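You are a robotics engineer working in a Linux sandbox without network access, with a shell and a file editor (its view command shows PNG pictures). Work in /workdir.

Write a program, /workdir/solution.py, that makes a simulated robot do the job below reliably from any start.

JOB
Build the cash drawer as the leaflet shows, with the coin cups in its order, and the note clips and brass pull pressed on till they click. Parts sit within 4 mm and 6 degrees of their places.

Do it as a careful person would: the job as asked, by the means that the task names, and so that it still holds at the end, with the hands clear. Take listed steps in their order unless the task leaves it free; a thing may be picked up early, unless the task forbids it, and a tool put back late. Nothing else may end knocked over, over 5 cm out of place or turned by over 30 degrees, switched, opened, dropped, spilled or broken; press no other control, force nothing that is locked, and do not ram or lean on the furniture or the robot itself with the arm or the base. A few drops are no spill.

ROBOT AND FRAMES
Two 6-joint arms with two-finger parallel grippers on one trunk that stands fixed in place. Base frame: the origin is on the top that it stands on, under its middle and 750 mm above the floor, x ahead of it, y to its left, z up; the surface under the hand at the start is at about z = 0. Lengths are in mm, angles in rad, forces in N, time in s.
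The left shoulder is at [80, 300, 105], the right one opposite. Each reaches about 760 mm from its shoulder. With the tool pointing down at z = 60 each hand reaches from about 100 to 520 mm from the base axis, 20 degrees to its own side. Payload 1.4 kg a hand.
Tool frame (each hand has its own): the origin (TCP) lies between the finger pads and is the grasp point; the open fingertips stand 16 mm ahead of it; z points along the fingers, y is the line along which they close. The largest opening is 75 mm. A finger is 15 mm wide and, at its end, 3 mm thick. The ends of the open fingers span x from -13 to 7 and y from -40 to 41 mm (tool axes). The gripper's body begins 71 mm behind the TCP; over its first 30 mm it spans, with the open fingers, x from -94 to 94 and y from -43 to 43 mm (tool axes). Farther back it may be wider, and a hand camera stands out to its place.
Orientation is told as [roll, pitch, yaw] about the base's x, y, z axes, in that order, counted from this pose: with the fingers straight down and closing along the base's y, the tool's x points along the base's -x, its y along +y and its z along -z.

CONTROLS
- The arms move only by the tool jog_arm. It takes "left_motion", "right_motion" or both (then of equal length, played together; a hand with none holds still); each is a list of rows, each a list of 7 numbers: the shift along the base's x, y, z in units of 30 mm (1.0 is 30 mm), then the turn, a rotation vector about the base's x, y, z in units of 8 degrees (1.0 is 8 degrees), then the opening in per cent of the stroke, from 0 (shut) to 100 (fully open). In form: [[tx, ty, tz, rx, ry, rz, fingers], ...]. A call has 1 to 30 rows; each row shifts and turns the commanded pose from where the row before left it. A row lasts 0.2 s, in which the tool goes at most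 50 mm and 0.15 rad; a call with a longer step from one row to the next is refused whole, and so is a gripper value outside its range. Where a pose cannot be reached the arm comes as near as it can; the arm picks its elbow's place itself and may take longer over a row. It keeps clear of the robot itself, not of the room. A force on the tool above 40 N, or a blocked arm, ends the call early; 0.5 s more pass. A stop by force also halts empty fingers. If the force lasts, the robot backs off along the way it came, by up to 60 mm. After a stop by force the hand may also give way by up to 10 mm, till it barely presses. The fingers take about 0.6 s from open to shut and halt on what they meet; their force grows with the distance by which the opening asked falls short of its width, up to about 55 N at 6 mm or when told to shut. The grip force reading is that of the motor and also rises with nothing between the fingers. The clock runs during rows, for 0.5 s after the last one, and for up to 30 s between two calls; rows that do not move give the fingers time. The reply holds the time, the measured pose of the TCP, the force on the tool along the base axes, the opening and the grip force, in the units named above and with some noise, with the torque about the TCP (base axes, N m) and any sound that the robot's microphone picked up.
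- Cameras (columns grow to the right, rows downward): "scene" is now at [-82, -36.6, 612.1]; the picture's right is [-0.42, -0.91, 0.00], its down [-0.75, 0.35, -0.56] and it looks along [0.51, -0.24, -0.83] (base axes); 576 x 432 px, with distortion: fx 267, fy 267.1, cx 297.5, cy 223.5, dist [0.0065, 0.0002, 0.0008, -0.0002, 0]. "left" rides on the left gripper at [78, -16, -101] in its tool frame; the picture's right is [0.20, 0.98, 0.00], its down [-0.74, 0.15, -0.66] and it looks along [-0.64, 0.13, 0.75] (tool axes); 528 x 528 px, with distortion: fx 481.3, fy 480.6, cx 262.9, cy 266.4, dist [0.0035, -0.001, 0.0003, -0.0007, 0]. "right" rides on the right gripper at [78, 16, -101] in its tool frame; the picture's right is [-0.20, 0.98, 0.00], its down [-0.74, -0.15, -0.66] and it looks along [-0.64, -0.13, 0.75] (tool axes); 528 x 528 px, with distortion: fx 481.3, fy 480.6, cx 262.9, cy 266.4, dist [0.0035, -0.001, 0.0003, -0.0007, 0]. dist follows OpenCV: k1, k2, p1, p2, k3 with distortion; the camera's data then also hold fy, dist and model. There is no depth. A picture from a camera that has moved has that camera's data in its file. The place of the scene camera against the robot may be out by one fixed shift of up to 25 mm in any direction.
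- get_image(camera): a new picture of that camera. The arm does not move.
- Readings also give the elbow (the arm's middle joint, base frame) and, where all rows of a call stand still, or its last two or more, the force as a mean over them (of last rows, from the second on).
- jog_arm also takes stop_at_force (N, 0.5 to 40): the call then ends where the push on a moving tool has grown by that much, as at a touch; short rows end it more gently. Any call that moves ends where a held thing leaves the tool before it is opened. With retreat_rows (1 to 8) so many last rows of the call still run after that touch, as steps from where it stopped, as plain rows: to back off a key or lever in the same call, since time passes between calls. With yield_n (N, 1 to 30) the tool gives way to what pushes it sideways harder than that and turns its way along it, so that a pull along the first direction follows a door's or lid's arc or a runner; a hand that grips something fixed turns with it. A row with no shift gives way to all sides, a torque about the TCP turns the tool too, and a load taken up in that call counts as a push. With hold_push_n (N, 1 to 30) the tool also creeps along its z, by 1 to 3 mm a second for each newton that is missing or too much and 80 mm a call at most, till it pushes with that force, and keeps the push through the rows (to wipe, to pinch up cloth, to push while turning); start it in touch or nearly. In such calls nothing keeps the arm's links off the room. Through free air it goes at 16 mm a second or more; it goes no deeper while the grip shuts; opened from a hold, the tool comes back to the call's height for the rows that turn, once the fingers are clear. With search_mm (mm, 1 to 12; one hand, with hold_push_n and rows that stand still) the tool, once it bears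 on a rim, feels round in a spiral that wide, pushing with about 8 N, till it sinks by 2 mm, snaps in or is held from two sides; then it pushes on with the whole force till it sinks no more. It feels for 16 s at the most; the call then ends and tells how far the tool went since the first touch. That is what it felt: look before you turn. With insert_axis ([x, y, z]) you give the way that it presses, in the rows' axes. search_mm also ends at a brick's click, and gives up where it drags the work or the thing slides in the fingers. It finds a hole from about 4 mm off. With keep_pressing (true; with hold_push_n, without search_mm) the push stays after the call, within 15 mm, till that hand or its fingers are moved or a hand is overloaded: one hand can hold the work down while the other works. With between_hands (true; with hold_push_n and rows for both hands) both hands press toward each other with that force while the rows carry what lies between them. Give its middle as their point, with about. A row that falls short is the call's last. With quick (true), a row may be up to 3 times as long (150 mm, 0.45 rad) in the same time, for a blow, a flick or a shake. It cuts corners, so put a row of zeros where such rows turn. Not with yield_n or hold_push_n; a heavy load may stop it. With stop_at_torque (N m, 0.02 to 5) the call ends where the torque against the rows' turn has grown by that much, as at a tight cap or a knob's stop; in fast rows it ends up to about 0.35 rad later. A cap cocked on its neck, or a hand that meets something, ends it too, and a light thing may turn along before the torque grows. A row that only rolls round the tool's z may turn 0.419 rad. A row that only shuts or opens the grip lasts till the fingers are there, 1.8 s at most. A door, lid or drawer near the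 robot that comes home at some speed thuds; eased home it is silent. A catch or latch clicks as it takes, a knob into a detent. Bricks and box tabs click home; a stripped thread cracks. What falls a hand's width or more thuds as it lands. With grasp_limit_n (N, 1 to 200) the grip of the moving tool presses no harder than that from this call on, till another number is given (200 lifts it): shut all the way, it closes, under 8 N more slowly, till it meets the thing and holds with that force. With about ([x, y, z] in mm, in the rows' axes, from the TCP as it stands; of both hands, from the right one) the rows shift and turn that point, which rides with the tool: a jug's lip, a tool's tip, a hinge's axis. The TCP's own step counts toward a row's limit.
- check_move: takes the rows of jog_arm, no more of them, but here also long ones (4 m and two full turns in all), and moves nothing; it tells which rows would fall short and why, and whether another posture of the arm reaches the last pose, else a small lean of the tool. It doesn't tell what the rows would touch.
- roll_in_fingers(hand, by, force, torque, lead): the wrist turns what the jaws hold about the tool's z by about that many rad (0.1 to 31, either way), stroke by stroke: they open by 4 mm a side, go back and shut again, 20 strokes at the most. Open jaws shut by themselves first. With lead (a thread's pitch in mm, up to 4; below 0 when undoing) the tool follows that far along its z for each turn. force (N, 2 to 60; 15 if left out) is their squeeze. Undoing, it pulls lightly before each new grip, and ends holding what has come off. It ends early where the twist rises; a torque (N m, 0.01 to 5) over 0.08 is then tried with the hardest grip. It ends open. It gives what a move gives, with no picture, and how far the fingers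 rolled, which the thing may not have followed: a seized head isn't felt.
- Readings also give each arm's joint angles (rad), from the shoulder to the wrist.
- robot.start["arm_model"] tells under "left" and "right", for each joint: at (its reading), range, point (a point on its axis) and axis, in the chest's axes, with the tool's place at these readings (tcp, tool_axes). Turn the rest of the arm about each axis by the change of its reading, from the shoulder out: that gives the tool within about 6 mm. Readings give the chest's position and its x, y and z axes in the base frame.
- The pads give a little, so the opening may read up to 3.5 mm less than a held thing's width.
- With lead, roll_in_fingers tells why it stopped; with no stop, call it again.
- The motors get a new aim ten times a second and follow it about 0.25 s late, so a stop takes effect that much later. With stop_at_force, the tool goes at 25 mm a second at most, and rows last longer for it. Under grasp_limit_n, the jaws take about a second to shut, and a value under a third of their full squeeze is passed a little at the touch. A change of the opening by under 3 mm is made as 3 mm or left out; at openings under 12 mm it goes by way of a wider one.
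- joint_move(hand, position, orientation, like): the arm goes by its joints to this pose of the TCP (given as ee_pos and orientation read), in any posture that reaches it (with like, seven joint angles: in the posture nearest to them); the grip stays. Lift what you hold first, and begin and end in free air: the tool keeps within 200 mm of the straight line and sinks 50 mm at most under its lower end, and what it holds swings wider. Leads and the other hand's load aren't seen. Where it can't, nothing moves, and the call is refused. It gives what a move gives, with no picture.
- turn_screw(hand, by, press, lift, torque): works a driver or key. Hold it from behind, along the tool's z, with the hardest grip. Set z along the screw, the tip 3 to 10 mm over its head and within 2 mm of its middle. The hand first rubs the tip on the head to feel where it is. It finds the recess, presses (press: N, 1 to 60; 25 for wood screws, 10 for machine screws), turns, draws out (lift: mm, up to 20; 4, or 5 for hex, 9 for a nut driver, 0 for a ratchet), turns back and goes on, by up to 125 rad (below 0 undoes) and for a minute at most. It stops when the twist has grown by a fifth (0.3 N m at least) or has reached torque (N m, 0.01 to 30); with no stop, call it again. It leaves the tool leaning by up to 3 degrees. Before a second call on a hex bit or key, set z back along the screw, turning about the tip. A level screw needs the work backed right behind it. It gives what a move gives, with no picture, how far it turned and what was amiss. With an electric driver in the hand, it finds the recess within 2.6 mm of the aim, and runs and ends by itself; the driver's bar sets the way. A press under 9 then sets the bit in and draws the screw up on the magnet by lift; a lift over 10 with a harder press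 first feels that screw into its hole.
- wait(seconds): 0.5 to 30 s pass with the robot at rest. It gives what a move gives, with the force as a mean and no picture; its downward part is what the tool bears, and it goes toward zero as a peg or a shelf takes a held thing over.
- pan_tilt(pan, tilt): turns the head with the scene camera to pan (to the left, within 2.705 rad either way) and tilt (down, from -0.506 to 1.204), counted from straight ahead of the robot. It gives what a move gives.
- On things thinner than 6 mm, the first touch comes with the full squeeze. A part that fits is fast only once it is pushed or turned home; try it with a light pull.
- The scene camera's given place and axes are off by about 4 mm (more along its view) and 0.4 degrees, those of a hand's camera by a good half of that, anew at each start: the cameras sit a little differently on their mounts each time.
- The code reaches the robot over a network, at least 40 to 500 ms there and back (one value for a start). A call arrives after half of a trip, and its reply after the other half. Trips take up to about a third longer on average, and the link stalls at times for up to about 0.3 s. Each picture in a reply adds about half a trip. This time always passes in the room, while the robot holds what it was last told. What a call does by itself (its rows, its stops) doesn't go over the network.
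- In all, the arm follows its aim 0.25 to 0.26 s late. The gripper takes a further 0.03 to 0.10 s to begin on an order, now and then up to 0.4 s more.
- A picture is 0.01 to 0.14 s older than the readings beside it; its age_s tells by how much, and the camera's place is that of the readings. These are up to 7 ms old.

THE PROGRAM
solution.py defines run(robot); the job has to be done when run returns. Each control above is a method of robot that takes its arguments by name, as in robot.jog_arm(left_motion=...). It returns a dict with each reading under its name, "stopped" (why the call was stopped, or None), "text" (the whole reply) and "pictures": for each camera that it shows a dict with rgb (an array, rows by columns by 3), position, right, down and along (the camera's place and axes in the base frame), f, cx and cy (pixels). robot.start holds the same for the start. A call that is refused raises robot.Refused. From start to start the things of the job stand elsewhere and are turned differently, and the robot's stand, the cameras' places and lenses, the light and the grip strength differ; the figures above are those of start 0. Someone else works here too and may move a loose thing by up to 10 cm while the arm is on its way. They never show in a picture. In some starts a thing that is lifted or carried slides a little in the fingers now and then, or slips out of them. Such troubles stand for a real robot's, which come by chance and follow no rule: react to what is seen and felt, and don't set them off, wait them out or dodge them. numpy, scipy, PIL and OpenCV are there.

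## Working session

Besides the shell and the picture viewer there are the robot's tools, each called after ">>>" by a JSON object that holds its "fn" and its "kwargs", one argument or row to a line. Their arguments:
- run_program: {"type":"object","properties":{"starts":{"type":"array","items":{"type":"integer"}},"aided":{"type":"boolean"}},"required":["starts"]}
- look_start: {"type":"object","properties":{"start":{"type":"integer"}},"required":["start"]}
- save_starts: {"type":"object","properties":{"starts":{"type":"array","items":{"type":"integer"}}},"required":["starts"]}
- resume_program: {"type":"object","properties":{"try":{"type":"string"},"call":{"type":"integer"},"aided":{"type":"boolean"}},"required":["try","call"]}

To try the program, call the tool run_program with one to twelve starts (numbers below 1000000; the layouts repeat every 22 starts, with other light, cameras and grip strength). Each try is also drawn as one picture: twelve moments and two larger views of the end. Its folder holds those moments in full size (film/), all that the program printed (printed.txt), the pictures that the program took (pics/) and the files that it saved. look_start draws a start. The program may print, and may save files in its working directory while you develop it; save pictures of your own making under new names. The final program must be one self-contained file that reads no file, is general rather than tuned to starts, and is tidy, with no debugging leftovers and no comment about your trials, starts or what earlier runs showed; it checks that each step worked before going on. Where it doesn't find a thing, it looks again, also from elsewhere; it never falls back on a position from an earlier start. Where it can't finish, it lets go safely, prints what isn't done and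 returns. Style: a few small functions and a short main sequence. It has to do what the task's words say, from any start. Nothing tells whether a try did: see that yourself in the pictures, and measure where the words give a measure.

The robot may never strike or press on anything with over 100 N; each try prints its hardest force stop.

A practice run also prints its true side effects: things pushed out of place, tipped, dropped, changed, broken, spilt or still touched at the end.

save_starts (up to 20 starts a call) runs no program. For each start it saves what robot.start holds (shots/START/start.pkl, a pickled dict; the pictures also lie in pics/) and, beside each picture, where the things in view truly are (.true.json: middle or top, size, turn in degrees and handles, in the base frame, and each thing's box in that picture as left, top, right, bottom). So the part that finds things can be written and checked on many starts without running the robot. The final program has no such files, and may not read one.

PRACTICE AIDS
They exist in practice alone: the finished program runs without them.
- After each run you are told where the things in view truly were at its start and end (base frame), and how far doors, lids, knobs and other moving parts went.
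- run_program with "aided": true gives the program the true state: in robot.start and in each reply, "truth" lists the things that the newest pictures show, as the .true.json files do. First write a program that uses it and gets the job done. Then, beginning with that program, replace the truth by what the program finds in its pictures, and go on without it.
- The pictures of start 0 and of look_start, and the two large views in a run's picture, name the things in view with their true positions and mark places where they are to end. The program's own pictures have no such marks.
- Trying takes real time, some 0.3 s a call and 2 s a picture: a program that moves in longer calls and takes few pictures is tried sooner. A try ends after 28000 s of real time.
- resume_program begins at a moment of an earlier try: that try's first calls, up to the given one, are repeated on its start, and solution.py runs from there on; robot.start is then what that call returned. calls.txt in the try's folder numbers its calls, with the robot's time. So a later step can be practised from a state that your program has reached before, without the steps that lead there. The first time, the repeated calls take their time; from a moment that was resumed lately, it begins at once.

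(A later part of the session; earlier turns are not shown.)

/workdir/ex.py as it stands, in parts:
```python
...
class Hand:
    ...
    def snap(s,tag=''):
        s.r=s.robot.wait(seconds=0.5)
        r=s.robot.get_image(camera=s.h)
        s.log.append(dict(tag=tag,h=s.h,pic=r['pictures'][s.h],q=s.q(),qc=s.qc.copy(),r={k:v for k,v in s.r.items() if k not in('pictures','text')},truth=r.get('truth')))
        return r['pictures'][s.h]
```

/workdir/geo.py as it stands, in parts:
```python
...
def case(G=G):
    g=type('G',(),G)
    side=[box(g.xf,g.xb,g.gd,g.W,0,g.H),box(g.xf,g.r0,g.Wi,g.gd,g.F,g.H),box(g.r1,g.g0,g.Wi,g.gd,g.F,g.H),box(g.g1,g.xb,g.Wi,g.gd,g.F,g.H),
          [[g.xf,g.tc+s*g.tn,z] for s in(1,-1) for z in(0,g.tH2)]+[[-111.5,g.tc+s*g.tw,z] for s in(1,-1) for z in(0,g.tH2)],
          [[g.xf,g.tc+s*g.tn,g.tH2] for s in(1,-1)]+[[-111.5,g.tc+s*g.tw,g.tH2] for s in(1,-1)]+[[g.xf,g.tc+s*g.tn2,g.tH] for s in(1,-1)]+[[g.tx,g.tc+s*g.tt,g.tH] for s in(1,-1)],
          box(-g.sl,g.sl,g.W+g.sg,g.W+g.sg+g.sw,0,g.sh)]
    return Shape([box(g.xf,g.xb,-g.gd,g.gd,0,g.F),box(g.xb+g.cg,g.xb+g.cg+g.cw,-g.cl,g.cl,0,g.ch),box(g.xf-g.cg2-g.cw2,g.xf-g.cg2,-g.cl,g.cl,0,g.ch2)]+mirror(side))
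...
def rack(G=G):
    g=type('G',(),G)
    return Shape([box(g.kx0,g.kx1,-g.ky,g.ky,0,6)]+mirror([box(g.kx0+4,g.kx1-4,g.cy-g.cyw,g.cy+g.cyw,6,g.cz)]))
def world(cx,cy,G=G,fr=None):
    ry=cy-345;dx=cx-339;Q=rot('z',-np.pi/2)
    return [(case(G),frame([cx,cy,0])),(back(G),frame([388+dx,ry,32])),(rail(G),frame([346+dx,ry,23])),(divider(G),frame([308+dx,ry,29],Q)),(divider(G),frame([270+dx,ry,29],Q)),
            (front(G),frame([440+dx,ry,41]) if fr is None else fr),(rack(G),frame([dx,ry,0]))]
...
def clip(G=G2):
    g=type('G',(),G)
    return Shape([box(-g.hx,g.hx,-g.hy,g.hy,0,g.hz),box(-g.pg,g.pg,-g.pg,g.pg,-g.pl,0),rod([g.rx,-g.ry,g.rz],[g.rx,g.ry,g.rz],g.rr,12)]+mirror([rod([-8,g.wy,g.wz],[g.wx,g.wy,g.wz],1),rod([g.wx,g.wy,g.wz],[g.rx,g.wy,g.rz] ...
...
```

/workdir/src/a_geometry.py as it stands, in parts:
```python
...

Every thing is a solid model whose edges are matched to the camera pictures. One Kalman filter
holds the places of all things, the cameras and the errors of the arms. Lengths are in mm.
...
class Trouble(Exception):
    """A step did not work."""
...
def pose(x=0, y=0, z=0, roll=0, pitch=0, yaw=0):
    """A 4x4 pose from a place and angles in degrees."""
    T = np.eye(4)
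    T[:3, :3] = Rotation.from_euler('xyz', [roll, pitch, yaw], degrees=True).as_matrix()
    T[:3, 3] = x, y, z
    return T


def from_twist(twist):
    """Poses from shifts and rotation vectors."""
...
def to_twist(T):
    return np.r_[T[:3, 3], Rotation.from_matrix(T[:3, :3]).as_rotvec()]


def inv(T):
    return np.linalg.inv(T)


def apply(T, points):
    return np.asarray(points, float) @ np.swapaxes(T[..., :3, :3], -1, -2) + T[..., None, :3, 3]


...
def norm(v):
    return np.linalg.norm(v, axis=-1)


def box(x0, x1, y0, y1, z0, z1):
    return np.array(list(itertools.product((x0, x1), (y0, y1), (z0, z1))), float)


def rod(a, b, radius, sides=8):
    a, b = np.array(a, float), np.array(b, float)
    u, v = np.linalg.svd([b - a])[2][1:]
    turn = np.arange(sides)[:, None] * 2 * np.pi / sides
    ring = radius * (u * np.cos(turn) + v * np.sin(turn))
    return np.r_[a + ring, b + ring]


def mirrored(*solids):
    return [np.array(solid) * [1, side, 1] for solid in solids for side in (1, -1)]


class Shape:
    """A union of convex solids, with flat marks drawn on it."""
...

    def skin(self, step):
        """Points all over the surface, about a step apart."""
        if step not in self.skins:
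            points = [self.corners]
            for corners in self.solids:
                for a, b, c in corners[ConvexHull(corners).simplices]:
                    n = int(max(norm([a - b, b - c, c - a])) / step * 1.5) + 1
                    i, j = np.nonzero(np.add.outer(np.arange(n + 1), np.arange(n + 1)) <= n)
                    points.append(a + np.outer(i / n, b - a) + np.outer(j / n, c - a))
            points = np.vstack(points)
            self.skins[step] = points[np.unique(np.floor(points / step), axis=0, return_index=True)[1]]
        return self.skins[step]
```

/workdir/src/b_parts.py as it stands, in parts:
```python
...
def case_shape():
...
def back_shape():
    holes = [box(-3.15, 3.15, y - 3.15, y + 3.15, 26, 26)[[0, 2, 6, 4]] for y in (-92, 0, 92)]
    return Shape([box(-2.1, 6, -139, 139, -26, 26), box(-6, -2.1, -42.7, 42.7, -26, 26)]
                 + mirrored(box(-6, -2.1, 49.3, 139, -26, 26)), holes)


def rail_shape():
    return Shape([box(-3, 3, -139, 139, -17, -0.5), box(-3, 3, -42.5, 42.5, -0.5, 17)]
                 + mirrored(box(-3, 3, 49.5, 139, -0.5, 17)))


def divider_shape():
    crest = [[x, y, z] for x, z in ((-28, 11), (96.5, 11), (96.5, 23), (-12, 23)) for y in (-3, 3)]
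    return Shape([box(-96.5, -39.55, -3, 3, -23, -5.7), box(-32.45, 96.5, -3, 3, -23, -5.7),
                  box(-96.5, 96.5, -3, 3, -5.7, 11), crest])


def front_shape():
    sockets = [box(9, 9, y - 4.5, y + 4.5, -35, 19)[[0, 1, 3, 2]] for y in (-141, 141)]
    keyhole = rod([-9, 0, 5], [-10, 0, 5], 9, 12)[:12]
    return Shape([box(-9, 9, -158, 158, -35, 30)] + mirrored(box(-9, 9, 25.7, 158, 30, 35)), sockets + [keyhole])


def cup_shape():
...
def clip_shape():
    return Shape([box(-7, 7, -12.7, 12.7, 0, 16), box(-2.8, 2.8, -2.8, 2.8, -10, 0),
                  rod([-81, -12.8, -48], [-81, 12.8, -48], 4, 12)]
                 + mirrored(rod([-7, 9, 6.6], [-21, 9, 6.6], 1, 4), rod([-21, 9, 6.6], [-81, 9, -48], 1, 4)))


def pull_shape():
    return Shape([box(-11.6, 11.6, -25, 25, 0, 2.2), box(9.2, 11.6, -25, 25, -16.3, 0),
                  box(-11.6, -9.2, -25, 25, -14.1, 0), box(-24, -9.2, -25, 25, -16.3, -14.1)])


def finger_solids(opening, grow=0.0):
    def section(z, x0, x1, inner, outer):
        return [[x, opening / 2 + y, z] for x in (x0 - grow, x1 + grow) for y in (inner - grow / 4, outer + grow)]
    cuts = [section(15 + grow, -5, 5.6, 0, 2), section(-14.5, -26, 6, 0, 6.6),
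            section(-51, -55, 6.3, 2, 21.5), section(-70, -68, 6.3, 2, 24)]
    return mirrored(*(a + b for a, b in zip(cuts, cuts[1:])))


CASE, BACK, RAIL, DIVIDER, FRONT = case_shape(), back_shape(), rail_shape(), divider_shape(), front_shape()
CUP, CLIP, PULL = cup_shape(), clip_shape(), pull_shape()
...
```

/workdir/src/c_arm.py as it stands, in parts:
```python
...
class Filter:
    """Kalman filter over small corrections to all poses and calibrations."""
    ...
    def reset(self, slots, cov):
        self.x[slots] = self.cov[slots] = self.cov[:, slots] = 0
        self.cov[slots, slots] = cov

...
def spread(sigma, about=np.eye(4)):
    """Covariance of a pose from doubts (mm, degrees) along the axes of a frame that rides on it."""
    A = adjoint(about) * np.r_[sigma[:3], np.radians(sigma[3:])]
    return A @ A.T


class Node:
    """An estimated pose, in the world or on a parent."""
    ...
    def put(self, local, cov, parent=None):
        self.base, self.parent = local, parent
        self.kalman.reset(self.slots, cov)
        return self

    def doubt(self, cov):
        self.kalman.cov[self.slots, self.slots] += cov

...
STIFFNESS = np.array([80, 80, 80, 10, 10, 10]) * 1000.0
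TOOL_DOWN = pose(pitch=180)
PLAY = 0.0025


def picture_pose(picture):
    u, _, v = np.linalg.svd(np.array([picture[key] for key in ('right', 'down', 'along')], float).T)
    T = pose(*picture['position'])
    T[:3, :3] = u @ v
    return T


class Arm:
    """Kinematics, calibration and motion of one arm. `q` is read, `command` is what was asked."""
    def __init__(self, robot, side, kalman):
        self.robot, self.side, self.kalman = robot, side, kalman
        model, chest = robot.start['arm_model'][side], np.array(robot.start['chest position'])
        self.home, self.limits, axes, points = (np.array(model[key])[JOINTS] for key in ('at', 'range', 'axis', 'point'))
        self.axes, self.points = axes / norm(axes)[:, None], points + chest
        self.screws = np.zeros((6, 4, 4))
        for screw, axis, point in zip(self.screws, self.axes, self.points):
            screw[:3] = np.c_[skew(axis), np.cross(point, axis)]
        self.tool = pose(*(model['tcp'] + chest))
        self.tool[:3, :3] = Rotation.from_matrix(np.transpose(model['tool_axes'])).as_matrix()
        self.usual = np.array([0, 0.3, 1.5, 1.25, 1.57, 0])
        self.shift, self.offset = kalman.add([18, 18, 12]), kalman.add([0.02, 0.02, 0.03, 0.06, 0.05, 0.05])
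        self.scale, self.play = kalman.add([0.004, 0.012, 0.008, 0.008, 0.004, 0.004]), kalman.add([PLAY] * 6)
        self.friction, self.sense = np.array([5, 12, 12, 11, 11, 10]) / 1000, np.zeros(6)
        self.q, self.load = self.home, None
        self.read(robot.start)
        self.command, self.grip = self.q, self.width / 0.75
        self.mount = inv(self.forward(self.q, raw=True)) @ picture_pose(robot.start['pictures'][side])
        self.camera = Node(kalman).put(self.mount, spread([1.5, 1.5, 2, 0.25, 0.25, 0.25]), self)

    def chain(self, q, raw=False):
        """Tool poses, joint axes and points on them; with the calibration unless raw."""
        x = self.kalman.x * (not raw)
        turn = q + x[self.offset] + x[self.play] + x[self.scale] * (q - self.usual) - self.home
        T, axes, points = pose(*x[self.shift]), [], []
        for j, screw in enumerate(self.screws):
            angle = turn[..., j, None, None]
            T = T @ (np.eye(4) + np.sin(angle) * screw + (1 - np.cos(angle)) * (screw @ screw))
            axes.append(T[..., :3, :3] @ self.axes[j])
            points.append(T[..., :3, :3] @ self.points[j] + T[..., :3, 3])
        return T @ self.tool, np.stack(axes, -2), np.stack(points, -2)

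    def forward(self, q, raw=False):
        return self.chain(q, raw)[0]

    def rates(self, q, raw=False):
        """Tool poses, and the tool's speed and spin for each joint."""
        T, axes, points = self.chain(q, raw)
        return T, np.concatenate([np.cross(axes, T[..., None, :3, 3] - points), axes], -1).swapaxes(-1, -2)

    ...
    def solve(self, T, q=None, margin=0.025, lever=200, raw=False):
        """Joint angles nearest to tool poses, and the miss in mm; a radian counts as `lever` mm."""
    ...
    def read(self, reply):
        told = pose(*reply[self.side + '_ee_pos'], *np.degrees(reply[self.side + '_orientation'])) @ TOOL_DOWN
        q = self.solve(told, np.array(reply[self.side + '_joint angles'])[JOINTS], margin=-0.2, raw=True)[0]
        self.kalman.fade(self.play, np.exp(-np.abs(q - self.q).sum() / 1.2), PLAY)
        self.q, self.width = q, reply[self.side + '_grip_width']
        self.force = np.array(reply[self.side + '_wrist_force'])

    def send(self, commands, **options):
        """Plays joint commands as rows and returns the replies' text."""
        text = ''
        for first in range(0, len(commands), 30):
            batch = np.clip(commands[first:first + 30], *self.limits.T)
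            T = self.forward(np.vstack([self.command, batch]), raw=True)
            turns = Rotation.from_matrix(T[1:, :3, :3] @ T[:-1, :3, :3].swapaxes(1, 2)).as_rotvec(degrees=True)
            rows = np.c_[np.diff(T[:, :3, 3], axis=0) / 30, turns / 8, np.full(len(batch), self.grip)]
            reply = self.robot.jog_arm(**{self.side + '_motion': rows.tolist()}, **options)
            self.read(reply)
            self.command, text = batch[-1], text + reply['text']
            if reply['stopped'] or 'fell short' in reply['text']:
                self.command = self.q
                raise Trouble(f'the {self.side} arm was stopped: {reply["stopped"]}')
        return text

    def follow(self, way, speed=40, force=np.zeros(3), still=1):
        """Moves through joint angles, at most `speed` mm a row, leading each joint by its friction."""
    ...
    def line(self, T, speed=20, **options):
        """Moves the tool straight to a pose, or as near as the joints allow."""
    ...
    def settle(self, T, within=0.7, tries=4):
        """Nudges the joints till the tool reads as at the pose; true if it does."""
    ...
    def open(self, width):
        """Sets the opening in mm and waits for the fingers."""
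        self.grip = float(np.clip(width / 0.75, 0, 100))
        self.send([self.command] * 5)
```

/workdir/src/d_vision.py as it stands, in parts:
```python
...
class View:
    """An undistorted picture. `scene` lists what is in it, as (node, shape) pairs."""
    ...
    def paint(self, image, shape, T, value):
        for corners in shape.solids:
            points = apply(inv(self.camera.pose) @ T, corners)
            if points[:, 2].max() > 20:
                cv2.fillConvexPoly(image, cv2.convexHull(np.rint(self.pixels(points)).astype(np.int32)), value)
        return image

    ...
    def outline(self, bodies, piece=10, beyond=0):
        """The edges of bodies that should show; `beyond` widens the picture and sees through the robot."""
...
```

View /workdir/tmp/a.png

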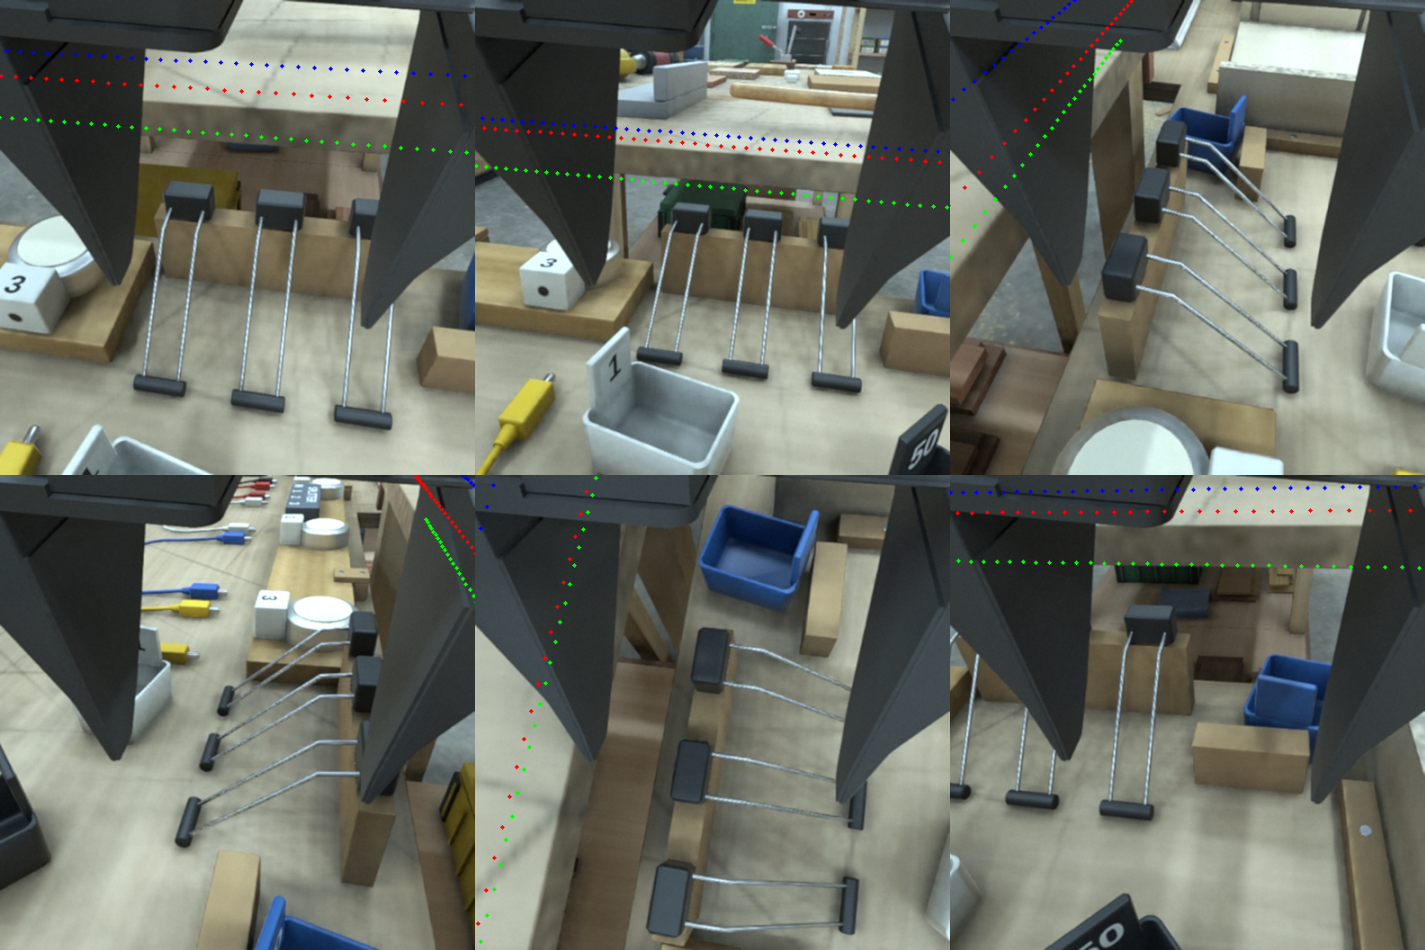

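```bash
cd /workdir; python - <<'EOF'
s=open('src/a_geometry.py').read()
s=s.replace('''    def skin(self, step):''','''    def gap(self, points, far=30.0):
        """Distance of points from the shape, negative inside it and at most `far`."""
        gaps = np.full(points.shape[:-1], far)
        near = (np.abs(points - self.middle) < np.ptp(self.corners, axis=0) / 2 + far).all(-1)
        if near.any():
            gaps[near] = np.min([(planes[:, :3] @ points[near].T + planes[:, 3:]).max(0) for planes in self.planes], 0)
        return np.minimum(gaps, far)

    def skin(self, step):''')
open('src/a_geometry.py','w').write(s)
s=open('src/b_parts.py').read()
s=s.replace('''def finger_solids(opening, grow=0.0):''','''@lru_cache(maxsize=None)
def finger_shape(opening, grow=0.0):''').replace("return mirrored(*(a + b for a, b in zip(cuts, cuts[1:])))","return Shape(mirrored(*(a + b for a, b in zip(cuts, cuts[1:]))))")
s=s[:s.index('CASE, BACK')]+'''def grasps(place, width, tilts, shifts=(0,), cost=0.0):
    """Grasps that close along the y of `place` and come down its z, tilted about y and shifted along x."""
    return [SimpleNamespace(pose=place @ pose(shift, pitch=tilt) @ pose(yaw=flip) @ TOOL_DOWN, width=width,
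                            cost=cost + (tilt / 25) ** 2 + (shift / 25) ** 2)
            for tilt in tilts for shift in shifts for flip in (0, 180)]


def kind(shape, weight=0.0, holds=(), rests=(), colour=None):
    return SimpleNamespace(shape=shape, weight=weight, grasps=holds, rests=rests, colour=colour)


TOOL_DOWN = pose(pitch=180)
LEANS, ALONG = range(-24, 25, 8), (-45, -20, 0, 20, 45)
CASE = kind(case_shape())
RACK = kind(Shape([box(-109, 109, -95, 95, 0, 6)] + mirrored(box(-105, 105, 71, 85, 6, 16))))
HOLDER = kind(Shape([box(-7, 7, -70, 70, 0, 51), box(-58, -42, -134.5, -79.5, 0, 30)]))
BACK = kind(back_shape(), 1.1, grasps(pose(z=12, yaw=90), 12, LEANS, (-20, 0, 20)), [pose(z=26)])
RAIL = kind(rail_shape(), 0.35, grasps(pose(z=6, yaw=90), 6, LEANS, (-20, 0, 20)), [pose(z=17)])
DIVIDER = kind(divider_shape(), 0.3, grasps(pose(12, z=11), 6, LEANS, (-12, 0, 20)), [pose(z=23)])
FRONT = kind(front_shape(), 2.7, grasps(pose(z=16, yaw=90), 18, LEANS, (-15, 0, 15)), [pose(z=35)])
CUP = kind(cup_shape(), 0.15, grasps(pose(26.5, z=52, yaw=90), 3, LEANS), [pose()])
CLIP = kind(clip_shape(), 0.15, grasps(pose(z=19), 25.4, range(-32, 33, 8)))
PULL = kind(pull_shape(), 0.4, grasps(pose(z=5, yaw=90), 23.2, LEANS), [pose(z=16.3)])

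HAND = Shape([box(-94, 94, -43, 43, -101, -71), box(-94, 110, -50, 50, -190, -101)])
PALM = Shape([box(-94, 14, -70, 70, -80, -66)])
MAST = Shape([rod([0, 0, 0], [0, 0, 25], 55), rod([0, 0, 0], [0, 0, 700], 36)])
SURROUNDINGS = Shape([box(180, 600, 20, 1200, 0, 95), box(260, 600, 20, 1200, 0, 190), box(120, 155, 390, 1200, 0, 44),
                      box(70, 155, 390, 1200, 0, 18),
                      np.r_[box(190, 300, -400, 20, 0, 0), box(280, 300, -400, 20, 320, 320)]])
'''
open('src/b_parts.py','w').write(s)
s=open('src/c_arm.py').read()
s=s.replace("TOOL_DOWN = pose(pitch=180)\n","").replace("self.q, self.load = self.home, None","self.q, self.load, self.other = self.home, None, None")
s=s.replace("""            self.read(reply)
            self.command, text""","""            self.read(reply)
            self.other.read(reply)
            self.command, text""")
s+='''
    def links(self, q):
        """Shoulder, elbow, the forearm's end and the wrist."""
        return self.chain(q)[2][..., 1:5, :]

    def solids(self):
        """The arm as it stands, as (node, shape) pairs."""
        joints = self.links(self.q)
        rods = [rod(a - (b - a) * 30 / norm(b - a), b + (b - a) * 30 / norm(b - a), 45) for a, b in zip(joints, joints[1:])]
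        foot = rod(self.points[0] * [1, 1, 0], self.points[0] + [0, 0, 80], 55)
        return [(ORIGIN, Shape(rods + [foot])), (self, HAND), (self, finger_shape(round(self.width), 1.5))]
'''
s=s.replace('''PLAY = 0.0025
''','''PLAY = 0.0025
ORIGIN = SimpleNamespace(pose=np.eye(4))
''')
open('src/c_arm.py','w').write(s)
EOF
cat > src/e_world.py <<'EOF'


# ---------------------------------------------------------------- the workplace

class Body(Node):
    """A thing on the table. `known`: it has a place; `sure`: that place can guide a camera."""

    def __init__(self, kalman, name, kind, goal=None):
        super().__init__(kalman)
        self.name, self.kind, self.shape, self.goal = name, kind, kind.shape, goal
        self.known = self.sure = self.fitted = False

    def lay(self, T, sigma, parent=None):
        """Puts the body at a pose in the world, with doubts along the world's axes."""
        upright = inv(T) @ pose(*apply(T, [self.shape.middle])[0])
        self.known, self.sure = True, False
        return self.put(inv(parent.pose) @ T if parent else T, spread(sigma, upright), parent)


class World:
    """The robot, the things and what is known of them."""

    def __init__(self, robot):
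        self.robot, self.kalman, self.random = robot, Filter(), np.random.default_rng(0)
        self.arms = left, right = [Arm(robot, side, self.kalman) for side in ('left', 'right')]
        left.other, right.other = right, left
        mast = Node(self.kalman).put(np.eye(4), spread([12, 12, 12, 0, 0, 0]))
        self.head = Node(self.kalman).put(np.eye(4), spread([3, 3, 5, 0.3, 0.3, 0.3]), mast)
        self.bodies = []
        self.case, self.rack, self.holder = self.add('case', CASE), self.add('rack', RACK), self.add('clip holder', HOLDER)
        self.back = self.add('back board', BACK, pose(93, 0, 34))
        self.rail = self.add('cross rail', RAIL, pose(-42.5, 0, 25))
        self.dividers = [self.add('divider', DIVIDER, pose(-6.5, y, 31)) for y in (46, -46)]
        self.front = self.add('oak front', FRONT, pose(-112.7, 0, 41))
        self.cups = [self.add(f'{name} cup', CUP) for name in ('white', 'yellow', 'red', 'green', 'blue', 'black')]
        self.clips = [self.add('note clip', CLIP, pose(93, y, 60)) for y in (0, 92, -92)]
        self.pull = self.add('brass pull', PULL, pose(-112.7, 0, 71))

    def add(self, name, kind, goal=None):
        self.bodies.append(Body(self.kalman, name, kind, goal))
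        return self.bodies[-1]

    def things(self, *but):
        """All that stands in the room besides the arms, as (node, shape) pairs."""
        around = [(SimpleNamespace(pose=self.case.pose), SURROUNDINGS)] * self.case.known
        return [(body, body.shape) for body in self.bodies if body.known and body not in but] + around + [(ORIGIN, MAST)]

    # ---- seeing

    def snap(self, arm=None):
        """A picture from a hand or from the head, with the robot masked out."""
        name = arm.side if arm else 'scene'
        picture = self.robot.get_image(camera=name)['pictures'][name]
        if arm:
            robot = [(arm, finger_shape(round(arm.width), 1.5)), (arm, PALM)] + arm.other.solids()
        else:
            self.head.base = picture_pose(picture)
            robot = self.arms[0].solids() + self.arms[1].solids() + [(ORIGIN, MAST)]
        bodies = [(body, body.shape) for body in self.bodies if body.known]
        view = View(picture, arm.camera if arm else self.head, bodies + robot)
        for node, shape in robot:
            view.paint(view.open, shape, node.pose, 0)
        view.open = cv2.erode(view.open, np.ones((7, 7)), borderValue=0)
        for holder in self.arms:
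            if holder.load:
                load = view.paint(np.zeros_like(view.open), holder.load.shape, holder.load.pose, 1)
                view.open[4:-4, 4:-4] |= cv2.dilate(load, np.ones((15, 15)))[4:-4, 4:-4]
        return view

    def orient(self, view, *but):
        """Corrects the camera by the things whose places are sure."""
        fit(view, [body for body in self.bodies if body.sure and body not in but and not isinstance(body.parent, Arm)])

    # ---- keeping clear

    def room(self, arm, q, opening=None, but=(), load=None):
        """The least gap between the room and the arm with its load, for each set of joint angles.

        `load` is a (shape, pose in the hand) pair and stands for what the arm holds.
        """
        load = load or arm.load and (arm.load.shape, arm.load.local)
        groups = [finger_shape(round(arm.width if opening is None else opening)).skin(7), HAND.skin(22)]
        groups += [apply(load[1], load[0].skin(9))] if load else []
        points = apply(arm.forward(q), np.vstack(groups))
        shoulder, elbow, *_ = joints = arm.links(q).swapaxes(0, 1)
        upper = (elbow - shoulder)[:, None]
        along = np.clip(((points - shoulder[:, None]) * upper).sum(-1) / (upper ** 2).sum(-1), -0.4, 1)
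        gaps = np.minimum(points[..., 2], norm(points - shoulder[:, None] - along[..., None] * upper) - 52).min(1)
        bones = np.concatenate([np.linspace(a, b, 6, axis=1) for a, b in zip(joints[1:], joints[2:])], axis=1)
        for node, shape in self.things(arm.load, *but) + ([] if arm.other in but else arm.other.solids()):
            T = inv(node.pose)
            near = norm(points.mean(1) - apply(node.pose, [shape.middle])) < shape.radius + 330
            gaps[near] = np.minimum(gaps[near], shape.gap(apply(T, points[near])).min(1))
            gaps = np.minimum(gaps, shape.gap(apply(T, bones), 75.0).min(1) - 45)
        return gaps

    def is_clear(self, arm, way):
        """Whether a way keeps its distance from everything, as far as its ends allow."""
        counts = np.ceil(norm(np.diff(way, axis=0)) / 0.06).astype(int)
        path = np.vstack([way[:1]] + [np.linspace(a, b, n + 1)[1:] for a, b, n in zip(way, way[1:], counts)])
        gone = np.r_[0, np.cumsum(norm(np.diff(path, axis=0)))]
        first, last = self.room(arm, path[[0, -1]]) - 2
        due = np.minimum(18, np.minimum(first + gone * 20, last + (gone[-1] - gone) * 20))
        return all((self.room(arm, path[k::3]) >= due[k::3]).all() for k in range(min(3, len(path))))

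    def ways(self, arm, goal):
        """Ways to joint angles, from the straight one to ever wider ones."""
        ends = np.array([arm.q, goal])
        tools = arm.forward(ends)
        levels = np.maximum(tools[:, 2, 3], tools[:, 2, 3].max() + np.array([[-1000], [0], [25], [55], [90], [130]]))
        raised = np.tile(tools, (len(levels), 1, 1, 1))
        raised[..., 2, 3] = levels
        raised = arm.solve(raised, ends, lever=30)[0]
        for up, over in raised:
            yield np.array([arm.q, up, over, goal])
        for k in range(150):
            up, over = raised[self.random.integers(len(raised))]
            via = (up + over) / 2 + self.random.normal(size=6) * [0.5, 0.7, 0.7, 0.7, 0.3, 0.8] * (0.3 + k / 100)
            yield np.array([arm.q, up, np.clip(via, *(arm.limits + [0.05, -0.05]).T), over, goal])

    def travel(self, arm, goal):
        """Moves an arm to joint angles without touching anything; the other arm makes way if it must."""
        for _ in range(2):
            for way in self.ways(arm, goal):
                if self.is_clear(arm, way):
                    return arm.follow(way[1:], 32 if arm.load else 44)
            if arm.other.load or self.is_parked(arm.other):
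                break
            self.park(arm.other)
        raise Trouble(f'no free way for the {arm.side} arm')

    def is_parked(self, arm):
        return norm(arm.q[:3] - PARKED[:3]) < 0.2

    def park(self, *arms):
        for arm in arms or self.arms:
            if not self.is_parked(arm):
                self.travel(arm, np.r_[PARKED, arm.q[5]])

    def viewpoints(self, arm, point, distance, but=()):
        """Joint angles from which a hand's camera sees a point, and what it costs to go there."""
        sight = np.array([78 - 0.48 * distance, 0, 0.88 * distance - 101])
        tools = np.array([pose(*point, yaw=yaw) @ pose(roll=roll, pitch=pitch) @ TOOL_DOWN @ pose(*-sight)
                          for yaw in range(0, 360, 20) for pitch in (-30, -15, 0, 15) for roll in (-20, 0, 20)])
        q, miss = arm.solve(tools)
        q, tools = q[miss < 6], tools[miss < 6]
        if not len(q):
            return q, np.zeros(0)
        lines = np.linspace(apply(tools, [arm.mount[:3, 3]])[:, 0], point, 20, axis=1)[:, :-1]
        seen = np.min([shape.gap(apply(inv(node.pose), lines)).min(1) for node, shape in self.things(*but)], 0)
        good = (self.room(arm, q, 75, but=[arm.other]) > 18) & (tools[:, 2, 3] > 70)
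        return q[good], (norm((q - arm.q) * [1, 1, 1, 1, 1, 0.5]) + np.maximum(0, 15 - seen) / 6)[good]

    def look(self, arms, point, distance=210, but=(), avoid=()):
        """Takes a picture of a point with the hand that comes to it best, away from viewpoints to avoid."""
        options = []
        for arm in arms:
            for factor in 1, 1.25, 1.6:
                q, cost = self.viewpoints(arm, point, distance * factor, but)
                eyes = apply(arm.forward(q), [arm.mount[:3, 3]])[:, 0]
                cost += sum(np.maximum(0, 6 - norm(eyes - eye) / 25) for eye in avoid) + 4 * (factor - 1)
                options += [(c, arm, angles) for c, angles in zip(cost + self.is_parked(arm), q)]
        if not options:
            raise Trouble('no hand can see the place')
        _, arm, q = min(options, key=lambda option: option[0])
        if self.room(arm, q[None], 75)[0] < 18:
            self.park(arm.other)
        self.travel(arm, q)
        if arm.grip < 100:
            arm.open(75)
        return self.snap(arm)


PARKED = np.array([-1.75, 0.0, 1.55, 1.1, 1.57])
EOF
cat > build.py <<'EOF'
import glob,sys
src=''.join(open(f).read() for f in sorted(glob.glob('/workdir/src/*.py')))
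open('/workdir/sol.py','w').write(src)
if len(sys.argv)>1: open('/workdir/solution.py','w').write(src)
EOF
cat > dev.py <<'EOF'
"""development wrapper: logging, checkpoints, truth"""
import os
os.environ.setdefault('OPENBLAS_NUM_THREADS','1')
import sys,pickle,time,io,copy,numpy as np,cv2
import sol
from sol import *
np.set_printoptions(precision=2,suppress=True,linewidth=200)
REG={id(v):k for k,v in vars(sol).items() if k.isupper() and isinstance(v,(SimpleNamespace,Shape))}
REG.update({id(v.shape):k+'.shape' for k,v in vars(sol).items() if k.isupper() and hasattr(v,'grasps')})
class Proxy:
    def __init__(s,robot,n=0): s._r=robot; s.start=robot.start; s.Refused=robot.Refused; s.n=n; s.truth=robot.start.get('truth'); s.t=0; s.pic=None
    def __getattr__(s,k):
        f=getattr(s._r,k)
        def g(**kw):
            r=f(**kw); s.n+=1
            if isinstance(r,dict):
                if r.get('truth'): s.truth=r['truth']
                s.t=r.get('time_s',s.t)
                if k=='get_image': s.pic=r['pictures'][kw['camera']]; s.picn=s.n; s.cam=kw['camera']
                elif k=='jog_arm':
                    extra=[l for l in r['text'].split('\n') if not l.startswith(('left','right','time_s','chest','head'))]
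                    if extra: print('   [%d] %s'%(s.n,' / '.join(extra)[:300]))
            return r
        return g
class P(pickle.Pickler):
    def persistent_id(s,o):
        if isinstance(o,Proxy): return 'robot'
        return REG.get(id(o))
def dump(o,f):
    with open(f,'wb') as h: P(h).dump(o)
def load(f,robot=None):
    class U(pickle.Unpickler):
        def persistent_load(s,k): return robot if k=='robot' else eval(k,vars(sol))
    return U(open(f,'rb')).load()
def overlay(view,bodies=None,scale=1):
    im=cv2.resize(view.rgb,None,fx=scale,fy=scale,interpolation=cv2.INTER_CUBIC)
    m=cv2.resize(view.open,None,fx=scale,fy=scale,interpolation=cv2.INTER_NEAREST)==0; im[m]=im[m]//2+[40,0,0]
    bodies=bodies or [n for n,_ in view.scene if isinstance(n,Body)]
    if bodies:
        o=view.outline(bodies,piece=8)
        for uv,t,w,b in zip(o.pixels,o.along,o.weight,o.body):
            p,q=[tuple(np.round(((uv+k*t*.55+.5)*scale-.5)*16).astype(int)) for k in(-1,1)]
            cv2.line(im,p,q,(0,255,0) if bodies[b].sure else (255,0,255),1,cv2.LINE_AA,4)
    return im if view.size[0]!=view.size[1] else im[::-1,::-1]
S=SimpleNamespace(world=None,quiet=False)
_fit,_snap=sol.fit,World.snap
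def snap(self,arm=None):
    v=_snap(self,arm); r=self.robot
    if isinstance(r,Proxy):
        pic=dict(r.pic); pic['rgb']=cv2.imencode('.png',pic['rgb'])[1]; v.n=r.n
        dump((self,arm,pic),'v%04d.pkl'%r.n)
    return v
def fit(view,bodies,*a,**k):
    t=time.time(); before=view.camera.pose; loc={b:b.local for b in bodies}; out=_fit(view,bodies,*a,**k)
    d=to_twist(inv(before)@view.camera.pose); n=getattr(view,'n',0)
    def moved(b):
        e=to_twist(inv(loc[b])@b.local); return '' if norm(e[:3])<.5 and norm(e[3:])<.01 else ' d%.1f/%.1f'%(norm(e[:3]),np.degrees(norm(e[3:])))
    if not S.quiet: print('  fit %d cam %.1fmm %.2fdeg %.1fs '%(n,norm(d[:3]),np.degrees(norm(d[3:])),time.time()-t)+', '.join('%s %.2f/%d%s'%(b.name[:7],s,w,moved(b)) for b,(s,w) in out.items() if w>1))
    if n: cv2.imwrite('o%04d.jpg'%n,overlay(view)[...,::-1],[1,92])
    return out
sol.fit=fit; World.snap=snap
def replay(f):
    """world and view as they were when the picture was taken"""
    class R:
        def get_image(s,camera): return {'pictures':{camera:pic}}
    w,arm,pic=load(f,R()); pic['rgb']=cv2.imdecode(pic['rgb'],1)
    return w,arm,_snap(w,arm)
def checkpoint(w,tag,extra=None):
    dump((w,extra),'ck%04d.pkl'%w.robot.n); print('CHECKPOINT',tag,w.robot.n,'t=%.0f'%w.robot.t)
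def resume(robot,run,n):
    return load('/workdir/runs/%s/ck%04d.pkl'%(run,n),Proxy(robot,n))
def show(T):
    return '(%.1f %.1f %.1f | %.2f %.2f %.2f)'%(*T[:3,3],*Rotation.from_matrix(T[:3,:3]).as_euler('xyz',degrees=True))
def calib(a):
    x=a.kalman.x; print(' ',a.side,'b',x[a.shift],'d',np.degrees(x[a.offset]),'k',x[a.scale]*100,'mount',x[a.camera.slots]*[1,1,1,57,57,57])
def truth_pose(t):
    T=pose(*t['centre'],yaw=t['yaw']+90); n=t['name']
    if 'cup' in n: return T@pose(z=-27)
    if 'clip' in n: return T@pose(39,0,17.5)
    if 'pull' in n: return T@pose(6.2,0,7)
    if 'divider' in n: return T@pose(yaw=-90)
    return T
def seed(w,things):
    """aided start: rough places from the truth"""
    by=lambda k:[t for t in things if k in t['name']]
    d=min(by('divider'),key=lambda t:t['centre'][0])['centre']; cx,cy=d[0]+69,d[1]+345
    w.case.lay(pose(cx,cy),[.01,.01,.01,0,0,0]); w.rack.lay(pose(cx+16,cy-345),[3,3,.01,0,0,.5]); w.holder.lay(pose(cx+127,cy+315),[3,3,.01,0,0,.5])
    for b,t in zip([w.back,w.rail,*w.dividers,w.front],by('back')+by('rail')+by('divider')+by('front')):
        b.lay(truth_pose(t),[.7,2,.1,.1,1,.3],w.rack)
    for b in w.bodies: b.sure=b.known
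    for b,t in list(zip(w.cups,by('cup')))+list(zip(w.clips,by('clip')))+list(zip([w.pull],by('pull'))):
        b.lay(truth_pose(t),[4,4,.3,.3,.3,4])
EOF
python build.py; cat > t1.py <<'EOF'
from dev import *
import json
class R: pass
def offline(s):
    r=R(); r.start=pickle.load(open(f'/workdir/shots/{s}/start.pkl','rb')); w=World(r)
    seed(w,json.load(open(f'/workdir/shots/{s}/pics/000_scene.true.json'))['things']); return w
if __name__=='__main__':
  for s in (13,0,4,5,3,7,9,10,12,15,16,19):
    w=offline(s); cy=w.case.pose[1,3]
    if s not in (13,0,3) and cy not in(85,-115): continue
    for d4 in (0,-7):
        for a in w.arms: w.kalman.x[a.offset]=np.radians([0,0,0,d4,0,0]); w.kalman.x[a.shift]=[4*d4,0,0]
        out=[]
        for p in [w.back,w.rail,*w.dividers,w.front]:
            G=np.array([g.pose for g in p.kind.grasps]); c=np.array([g.cost for g in p.kind.grasps]); txt=''
            up=60-8+3 if p is not w.front else 57
            for a in w.arms:
                m1=a.solve(p.pose@G)[1]; m2=a.solve(w.case.pose@p.goal@G)[1]; m3=a.solve(pose(z=up)@w.case.pose@p.goal@G)[1]
                m=np.maximum(np.maximum(m1,m2),m3)
                txt+=' %s %d/%d/%d best %.0f'%(a.side[0],(m1<2).sum(),(m3<2).sum(),(m<2).sum(),min(m.min(),99))
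            out.append(p.name[:4]+txt)
        print(s,cy,d4,' | '.join(out))
EOF
time python t1.py
```

```text
13 -265.0 0 back l 0/0/0 best 99 r 12/42/12 best 0 | cros l 0/0/0 best 99 r 15/42/15 best 0 | divi l 0/0/0 best 99 r 16/16/16 best 0 | divi l 0/0/0 best 99 r 15/17/15 best 0 | oak  l 0/0/0 best 99 r 8/42/8 best 0
13 -265.0 -7 back l 0/0/0 best 99 r 9/31/4 best 0 | cros l 0/0/0 best 99 r 12/42/12 best 0 | divi l 0/0/0 best 99 r 14/12/12 best 0 | divi l 0/0/0 best 99 r 12/13/12 best 0 | oak  l 0/0/0 best 99 r 5/37/0 best 2
0 -215.0 0 back l 0/0/0 best 99 r 19/41/18 best 0 | cros l 0/0/0 best 99 r 20/40/18 best 0 | divi l 0/3/0 best 99 r 19/16/16 best 0 | divi l 0/0/0 best 99 r 18/17/17 best 0 | oak  l 0/1/0 best 99 r 19/37/14 best 0
0 -215.0 -7 back l 0/0/0 best 99 r 17/24/4 best 0 | cros l 0/0/0 best 99 r 17/41/16 best 0 | divi l 0/0/0 best 99 r 16/12/12 best 0 | divi l 0/0/0 best 99 r 15/13/13 best 0 | oak  l 0/0/0 best 99 r 16/33/7 best 0
3 -15.0 0 back l 0/5/0 best 99 r 42/9/9 best 0 | cros l 0/13/0 best 99 r 42/15/15 best 0 | divi l 0/13/0 best 99 r 41/10/10 best 0 | divi l 0/9/0 best 99 r 41/14/14 best 0 | oak  l 0/13/0 best 99 r 42/15/15 best 0
3 -15.0 -7 back l 0/3/0 best 99 r 42/8/8 best 0 | cros l 0/10/0 best 99 r 42/12/12 best 0 | divi l 0/9/0 best 99 r 41/6/6 best 0 | divi l 0/5/0 best 99 r 42/10/10 best 0 | oak  l 0/10/0 best 99 r 41/12/12 best 0
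7 85.0 0 back l 0/24/0 best 63 r 42/1/1 best 1 | cros l 0/22/0 best 41 r 42/9/9 best 0 | divi l 0/15/0 best 33 r 42/7/7 best 0 | divi l 0/13/0 best 45 r 42/9/9 best 0 | oak  l 0/17/0 best 94 r 42/9/9 best 0
7 85.0 -7 back l 0/15/0 best 76 r 42/0/0 best 20 | cros l 0/20/0 best 52 r 42/7/7 best 0 | divi l 0/12/0 best 40 r 42/2/2 best 0 | divi l 0/9/0 best 54 r 42/6/6 best 0 | oak  l 0/15/0 best 99 r 42/7/7 best 0
16 -115.0 0 back l 0/0/0 best 99 r 37/28/23 best 0 | cros l 0/7/0 best 99 r 35/29/22 best 0 | divi l 0/8/0 best 99 r 29/14/14 best 0 | divi l 0/4/0 best 99 r 32/15/15 best 0 | oak  l 0/8/0 best 99 r 38/21/17 best 0
16 -115.0 -7 back l 0/0/0 best 99 r 37/16/11 best 0 | cros l 0/5/0 best 99 r 37/25/20 best 0 | divi l 0/4/0 best 99 r 30/11/11 best 0 | divi l 0/2/0 best 99 r 33/12/12 best 0 | oak  l 0/6/0 best 99 r 29/20/10 best 0
real	0m1.742s
user	0m1.657s
sys	0m0.050s
```

```bash
cd /workdir; python - <<'EOF'
s=open('src/c_arm.py').read()
s=s.replace("""        self.shift, self.offset = kalman.add([18, 18, 12]), kalman.add([0.02, 0.02, 0.03, 0.06, 0.05, 0.05])
        self.scale, self.play = kalman.add([0.004, 0.012, 0.008, 0.008, 0.004, 0.004]), kalman.add([PLAY] * 6)
""","""        self.shift, self.offset, self.scale, self.play = (kalman.add(np.zeros(n)) for n in (3, 6, 6, 6))
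        self.forget()
""")
s=s.replace('''    def chain(self, q, raw=False):''','''    def forget(self):
        """Starts the calibration afresh: the joints may be out by degrees, yet the tool by millimetres only."""
        link = np.eye(21)
        link[:3, 3:9] = -self.rates(self.usual, raw=True)[1][:3]
        link *= [7, 7, 6, 0.02, 0.02, 0.03, 0.06, 0.05, 0.05, 0.004, 0.012, 0.008, 0.008, 0.004, 0.004] + [PLAY] * 6
        self.kalman.reset(slice(self.shift.start, self.play.stop), link @ link.T)

    def chain(self, q, raw=False):''')
open('src/c_arm.py','w').write(s)
s=open('src/e_world.py').read()
s=s.replace('''        """Corrects the camera by the things whose places are sure."""
        fit(view, [body for body in self.bodies if body.sure and body not in but and not isinstance(body.parent, Arm)])
''','''        """Corrects the camera by the things whose places are sure; true if the picture bore that out."""
        marks = [body for body in self.bodies if body.sure and body not in but and not isinstance(body.parent, Arm)]
        shares, weights = np.transpose(list(fit(view, marks).values()))
        return weights.sum() > 20 and np.average(shares, weights=weights) >= 0.4
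''').replace("def look(self, arms, point, distance=210, but=(), avoid=()):","def look(self, arms, point, distance=210, but=(), avoid=(), room=18):").replace("self.viewpoints(arm, point, distance * factor, but)","self.viewpoints(arm, point, distance * factor, but, room)").replace("def viewpoints(self, arm, point, distance, but=()):","def viewpoints(self, arm, point, distance, but, room):").replace("but=[arm.other]) > 18)","but=[arm.other]) > room)").replace("q[None], 75)[0] < 18","q[None], 75)[0] < room")
open('src/e_world.py','w').write(s)
EOF
cat > src/g_steps.py <<'EOF'


# ---------------------------------------------------------------- handling

def calibrate(world, arm):
    """Learns an arm's errors from pictures of the fixed things, taken from several sides."""
    marks = [(world.case, [x, y, 30]) for x in (70, -70) for y in (130, -130)]
    marks += [(world.rack, [0, 60, 30]), (world.rack, [-30, -60, 30]), (world.holder, [-30, -50, 30])]
    points = [apply(body.pose, [point])[0] for body, point in marks if body.known]
    points = sorted(points, key=lambda point: norm(point - arm.points[0] - [220, 0, 0]))[:3]
    eyes, good, bad = [], 0, 0
    for point in points * 5:
        view = world.look([arm], point, 260, [body for body, _ in marks], eyes, 20 if good > 1 else 32)
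        eyes.append(arm.camera.pose[:3, 3])
        good, bad = (good + 1, 0) if world.orient(view) else (good, bad + 1)
        if good == 5:
            return
        if bad == 2:
            arm.forget()
            good = bad = 0
    raise Trouble(f'the {arm.side} arm could not be calibrated')


def hold(arm, part, grasp):
    """Makes the part ride in the hand, square between the pads."""
    local = inv(arm.pose) @ part.pose
    error = to_twist(local @ grasp.pose) * [1, 0, 1, 0, 1, 0]
    local = from_twist(error) @ inv(grasp.pose)
    part.put(local, spread([1.5, 0.3, 1.5, 0.7, 1.5, 0.5], inv(local)), arm)
    arm.load, part.sure = part, False
EOF
python build.py
cat > x1.py <<'EOF'
from dev import *
def pick(w,arm,part,up=55):
    G=np.array([g.pose for g in part.kind.grasps]); c=np.array([g.cost for g in part.kind.grasps]); goal=w.case.pose@part.goal
    miss=np.max([arm.solve(T@G)[1] for T in (part.pose,goal,pose(z=up)@goal)],0)
    g=part.kind.grasps[np.argmin(c+miss)]; print('grasp',show(g.pose),miss.min())
    w.travel(arm,arm.solve(part.pose@g.pose@pose(z=-60),lever=60)[0])
    v=w.snap(arm); w.orient(v)
    arm.open(g.width+22)
    arm.line(part.pose@g.pose@pose(z=-22)); v=w.snap(arm); w.orient(v)
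    arm.line(part.pose@g.pose,10); print('settle',arm.settle(part.pose@g.pose,1.2),show(inv(part.pose@g.pose)@arm.pose))
    arm.open(0); print('closed',arm.width,show(inv(part.pose@g.pose)@arm.pose))
    hold(arm,part,g); print('in hand',show(part.local@g.pose))
    v=w.snap(arm); w.orient(v); fit(v,[part]); print('in hand',show(part.local@g.pose))
    arm.line(pose(z=25)@arm.pose,12)
    part.doubt(spread([1,0,1,0,1,0],inv(part.local)))
    v=w.snap(arm); w.orient(v); fit(v,[part]); print('in hand',show(part.local@g.pose))
    return g
def hover(w,arm,part,g,up):
    tgt=lambda:w.case.pose@pose(z=up)@part.goal@inv(part.local)
    w.travel(arm,arm.solve(pose(z=12)@tgt(),lever=60)[0])
    part.doubt(spread([1,0,1,0,1,0],inv(part.local)))
    for k in range(3):
        arm.line(tgt(),8); ok=arm.settle(tgt())
        print('before',ok,show(inv(w.case.pose@part.goal)@part.pose))
        v=w.snap(arm); w.orient(v); fit(v,[part]); print('after',show(inv(w.case.pose@part.goal)@part.pose),'in hand',show(part.local@g.pose))
def run(robot):
    robot=Proxy(robot); w=World(robot); seed(w,robot.truth); L,R=w.arms
    calibrate(w,R); calib(R); checkpoint(w,'calibrated')
    g=pick(w,R,w.back); hover(w,R,w.back,g,57); calib(R); checkpoint(w,'hover',g)
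    v=w.look([L],apply(w.case.pose,[[93,125,60]])[0],230,[w.case,w.back]); w.orient(v)
    v=w.snap(); w.orient(v)
EOF
cat > solution.py <<'EOF'
import sys; sys.path.insert(0,'/workdir')
from x1 import run
EOF
```

```text
(no output)
```

>>> {"fn": "run_program", "kwargs": {
  "starts": [3],
  "aided": true
}}

```text
start 3: the program crashed; ended at 0 s after 0 calls; force stops 0; side effects: none; picture: runs/009_start3/film.png
truly, at the start (base frame, mm): notched cross rail middle [346.0, -360.0, 23.0], turned -90.0 degrees; drawer divider middle [270.0, -360.0, 29.0], turned -90.0 degrees; drawer divider middle [308.0, -360.0, 29.0], turned -90.0 degrees; grooved back board middle [388.0, -360.0, 32.0], turned -90.0 degrees; oak drawer front middle [440.0, -360.0, 41.0], turned -90.0 degrees; coin cup middle [323.0, 330.0, 27.0], turned -13.0 degrees; coin cup middle [138.0, 175.0, 27.0], turned 38.0 degrees; coin cup middle [110.0, -30.0, 27.0], turned -17.0 degrees; coin cup middle [201.0, 259.0, 27.0], turned -103.0 degrees; coin cup middle [455.0, 172.0, 27.0], turned 77.0 degrees; coin cup middle [295.0, 215.0, 27.0], turned -43.0 degrees; note clip middle [426.0, 350.0, 34.0], turned -90.0 degrees; note clip middle [426.0, 300.0, 34.0], turned -90.0 degrees; note clip middle [426.0, 250.0, 34.0], turned -90.0 degrees; brass edge pull middle [180.0, 91.0, 9.0], turned 29.0 degrees; yellow plug middle [331.0, 400.0, 7.0], turned -90.0 degrees
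truly, at the end (base frame, mm): notched cross rail middle [346.0, -360.0, 23.0], turned -90.0 degrees; drawer divider middle [270.0, -360.0, 29.0], turned -90.0 degrees; drawer divider middle [308.0, -360.0, 29.0], turned -90.0 degrees; grooved back board middle [388.0, -360.0, 32.0], turned -90.0 degrees; oak drawer front middle [440.0, -360.0, 41.0], turned -90.0 degrees; coin cup middle [323.0, 330.0, 27.0], turned -13.0 degrees; coin cup middle [138.0, 175.0, 27.0], turned 38.0 degrees; coin cup middle [110.0, -30.0, 27.0], turned -17.0 degrees; coin cup middle [201.0, 259.0, 27.0], turned -103.0 degrees; coin cup middle [455.0, 172.0, 27.0], turned 77.0 degrees; coin cup middle [295.0, 215.0, 27.0], turned -43.0 degrees; note clip middle [426.0, 350.0, 34.0], turned -90.0 degrees; note clip middle [426.0, 300.0, 34.0], turned -90.0 degrees; note clip middle [426.0, 250.0, 34.0], turned -90.0 degrees; brass edge pull middle [180.0, 91.0, 9.0], turned 29.0 degrees; yellow plug middle [331.0, 400.0, 7.0], turned -90.0 degrees
Traceback (most recent call last):
  File "/workdir/x1.py", line 28, in run
    calibrate(w,R); calib(R); checkpoint(w,'calibrated')
    ~~~~~~~~~^^^^^
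  File "/workdir/sol.py", line 921, in calibrate
    view = world.look([arm], point, 260, [body for body, _ in marks], eyes, 20 if good > 1 else 32)
  File "/workdir/sol.py", line 898, in look
    raise Trouble('no hand can see the place')
sol.Trouble: no hand can see the place
```

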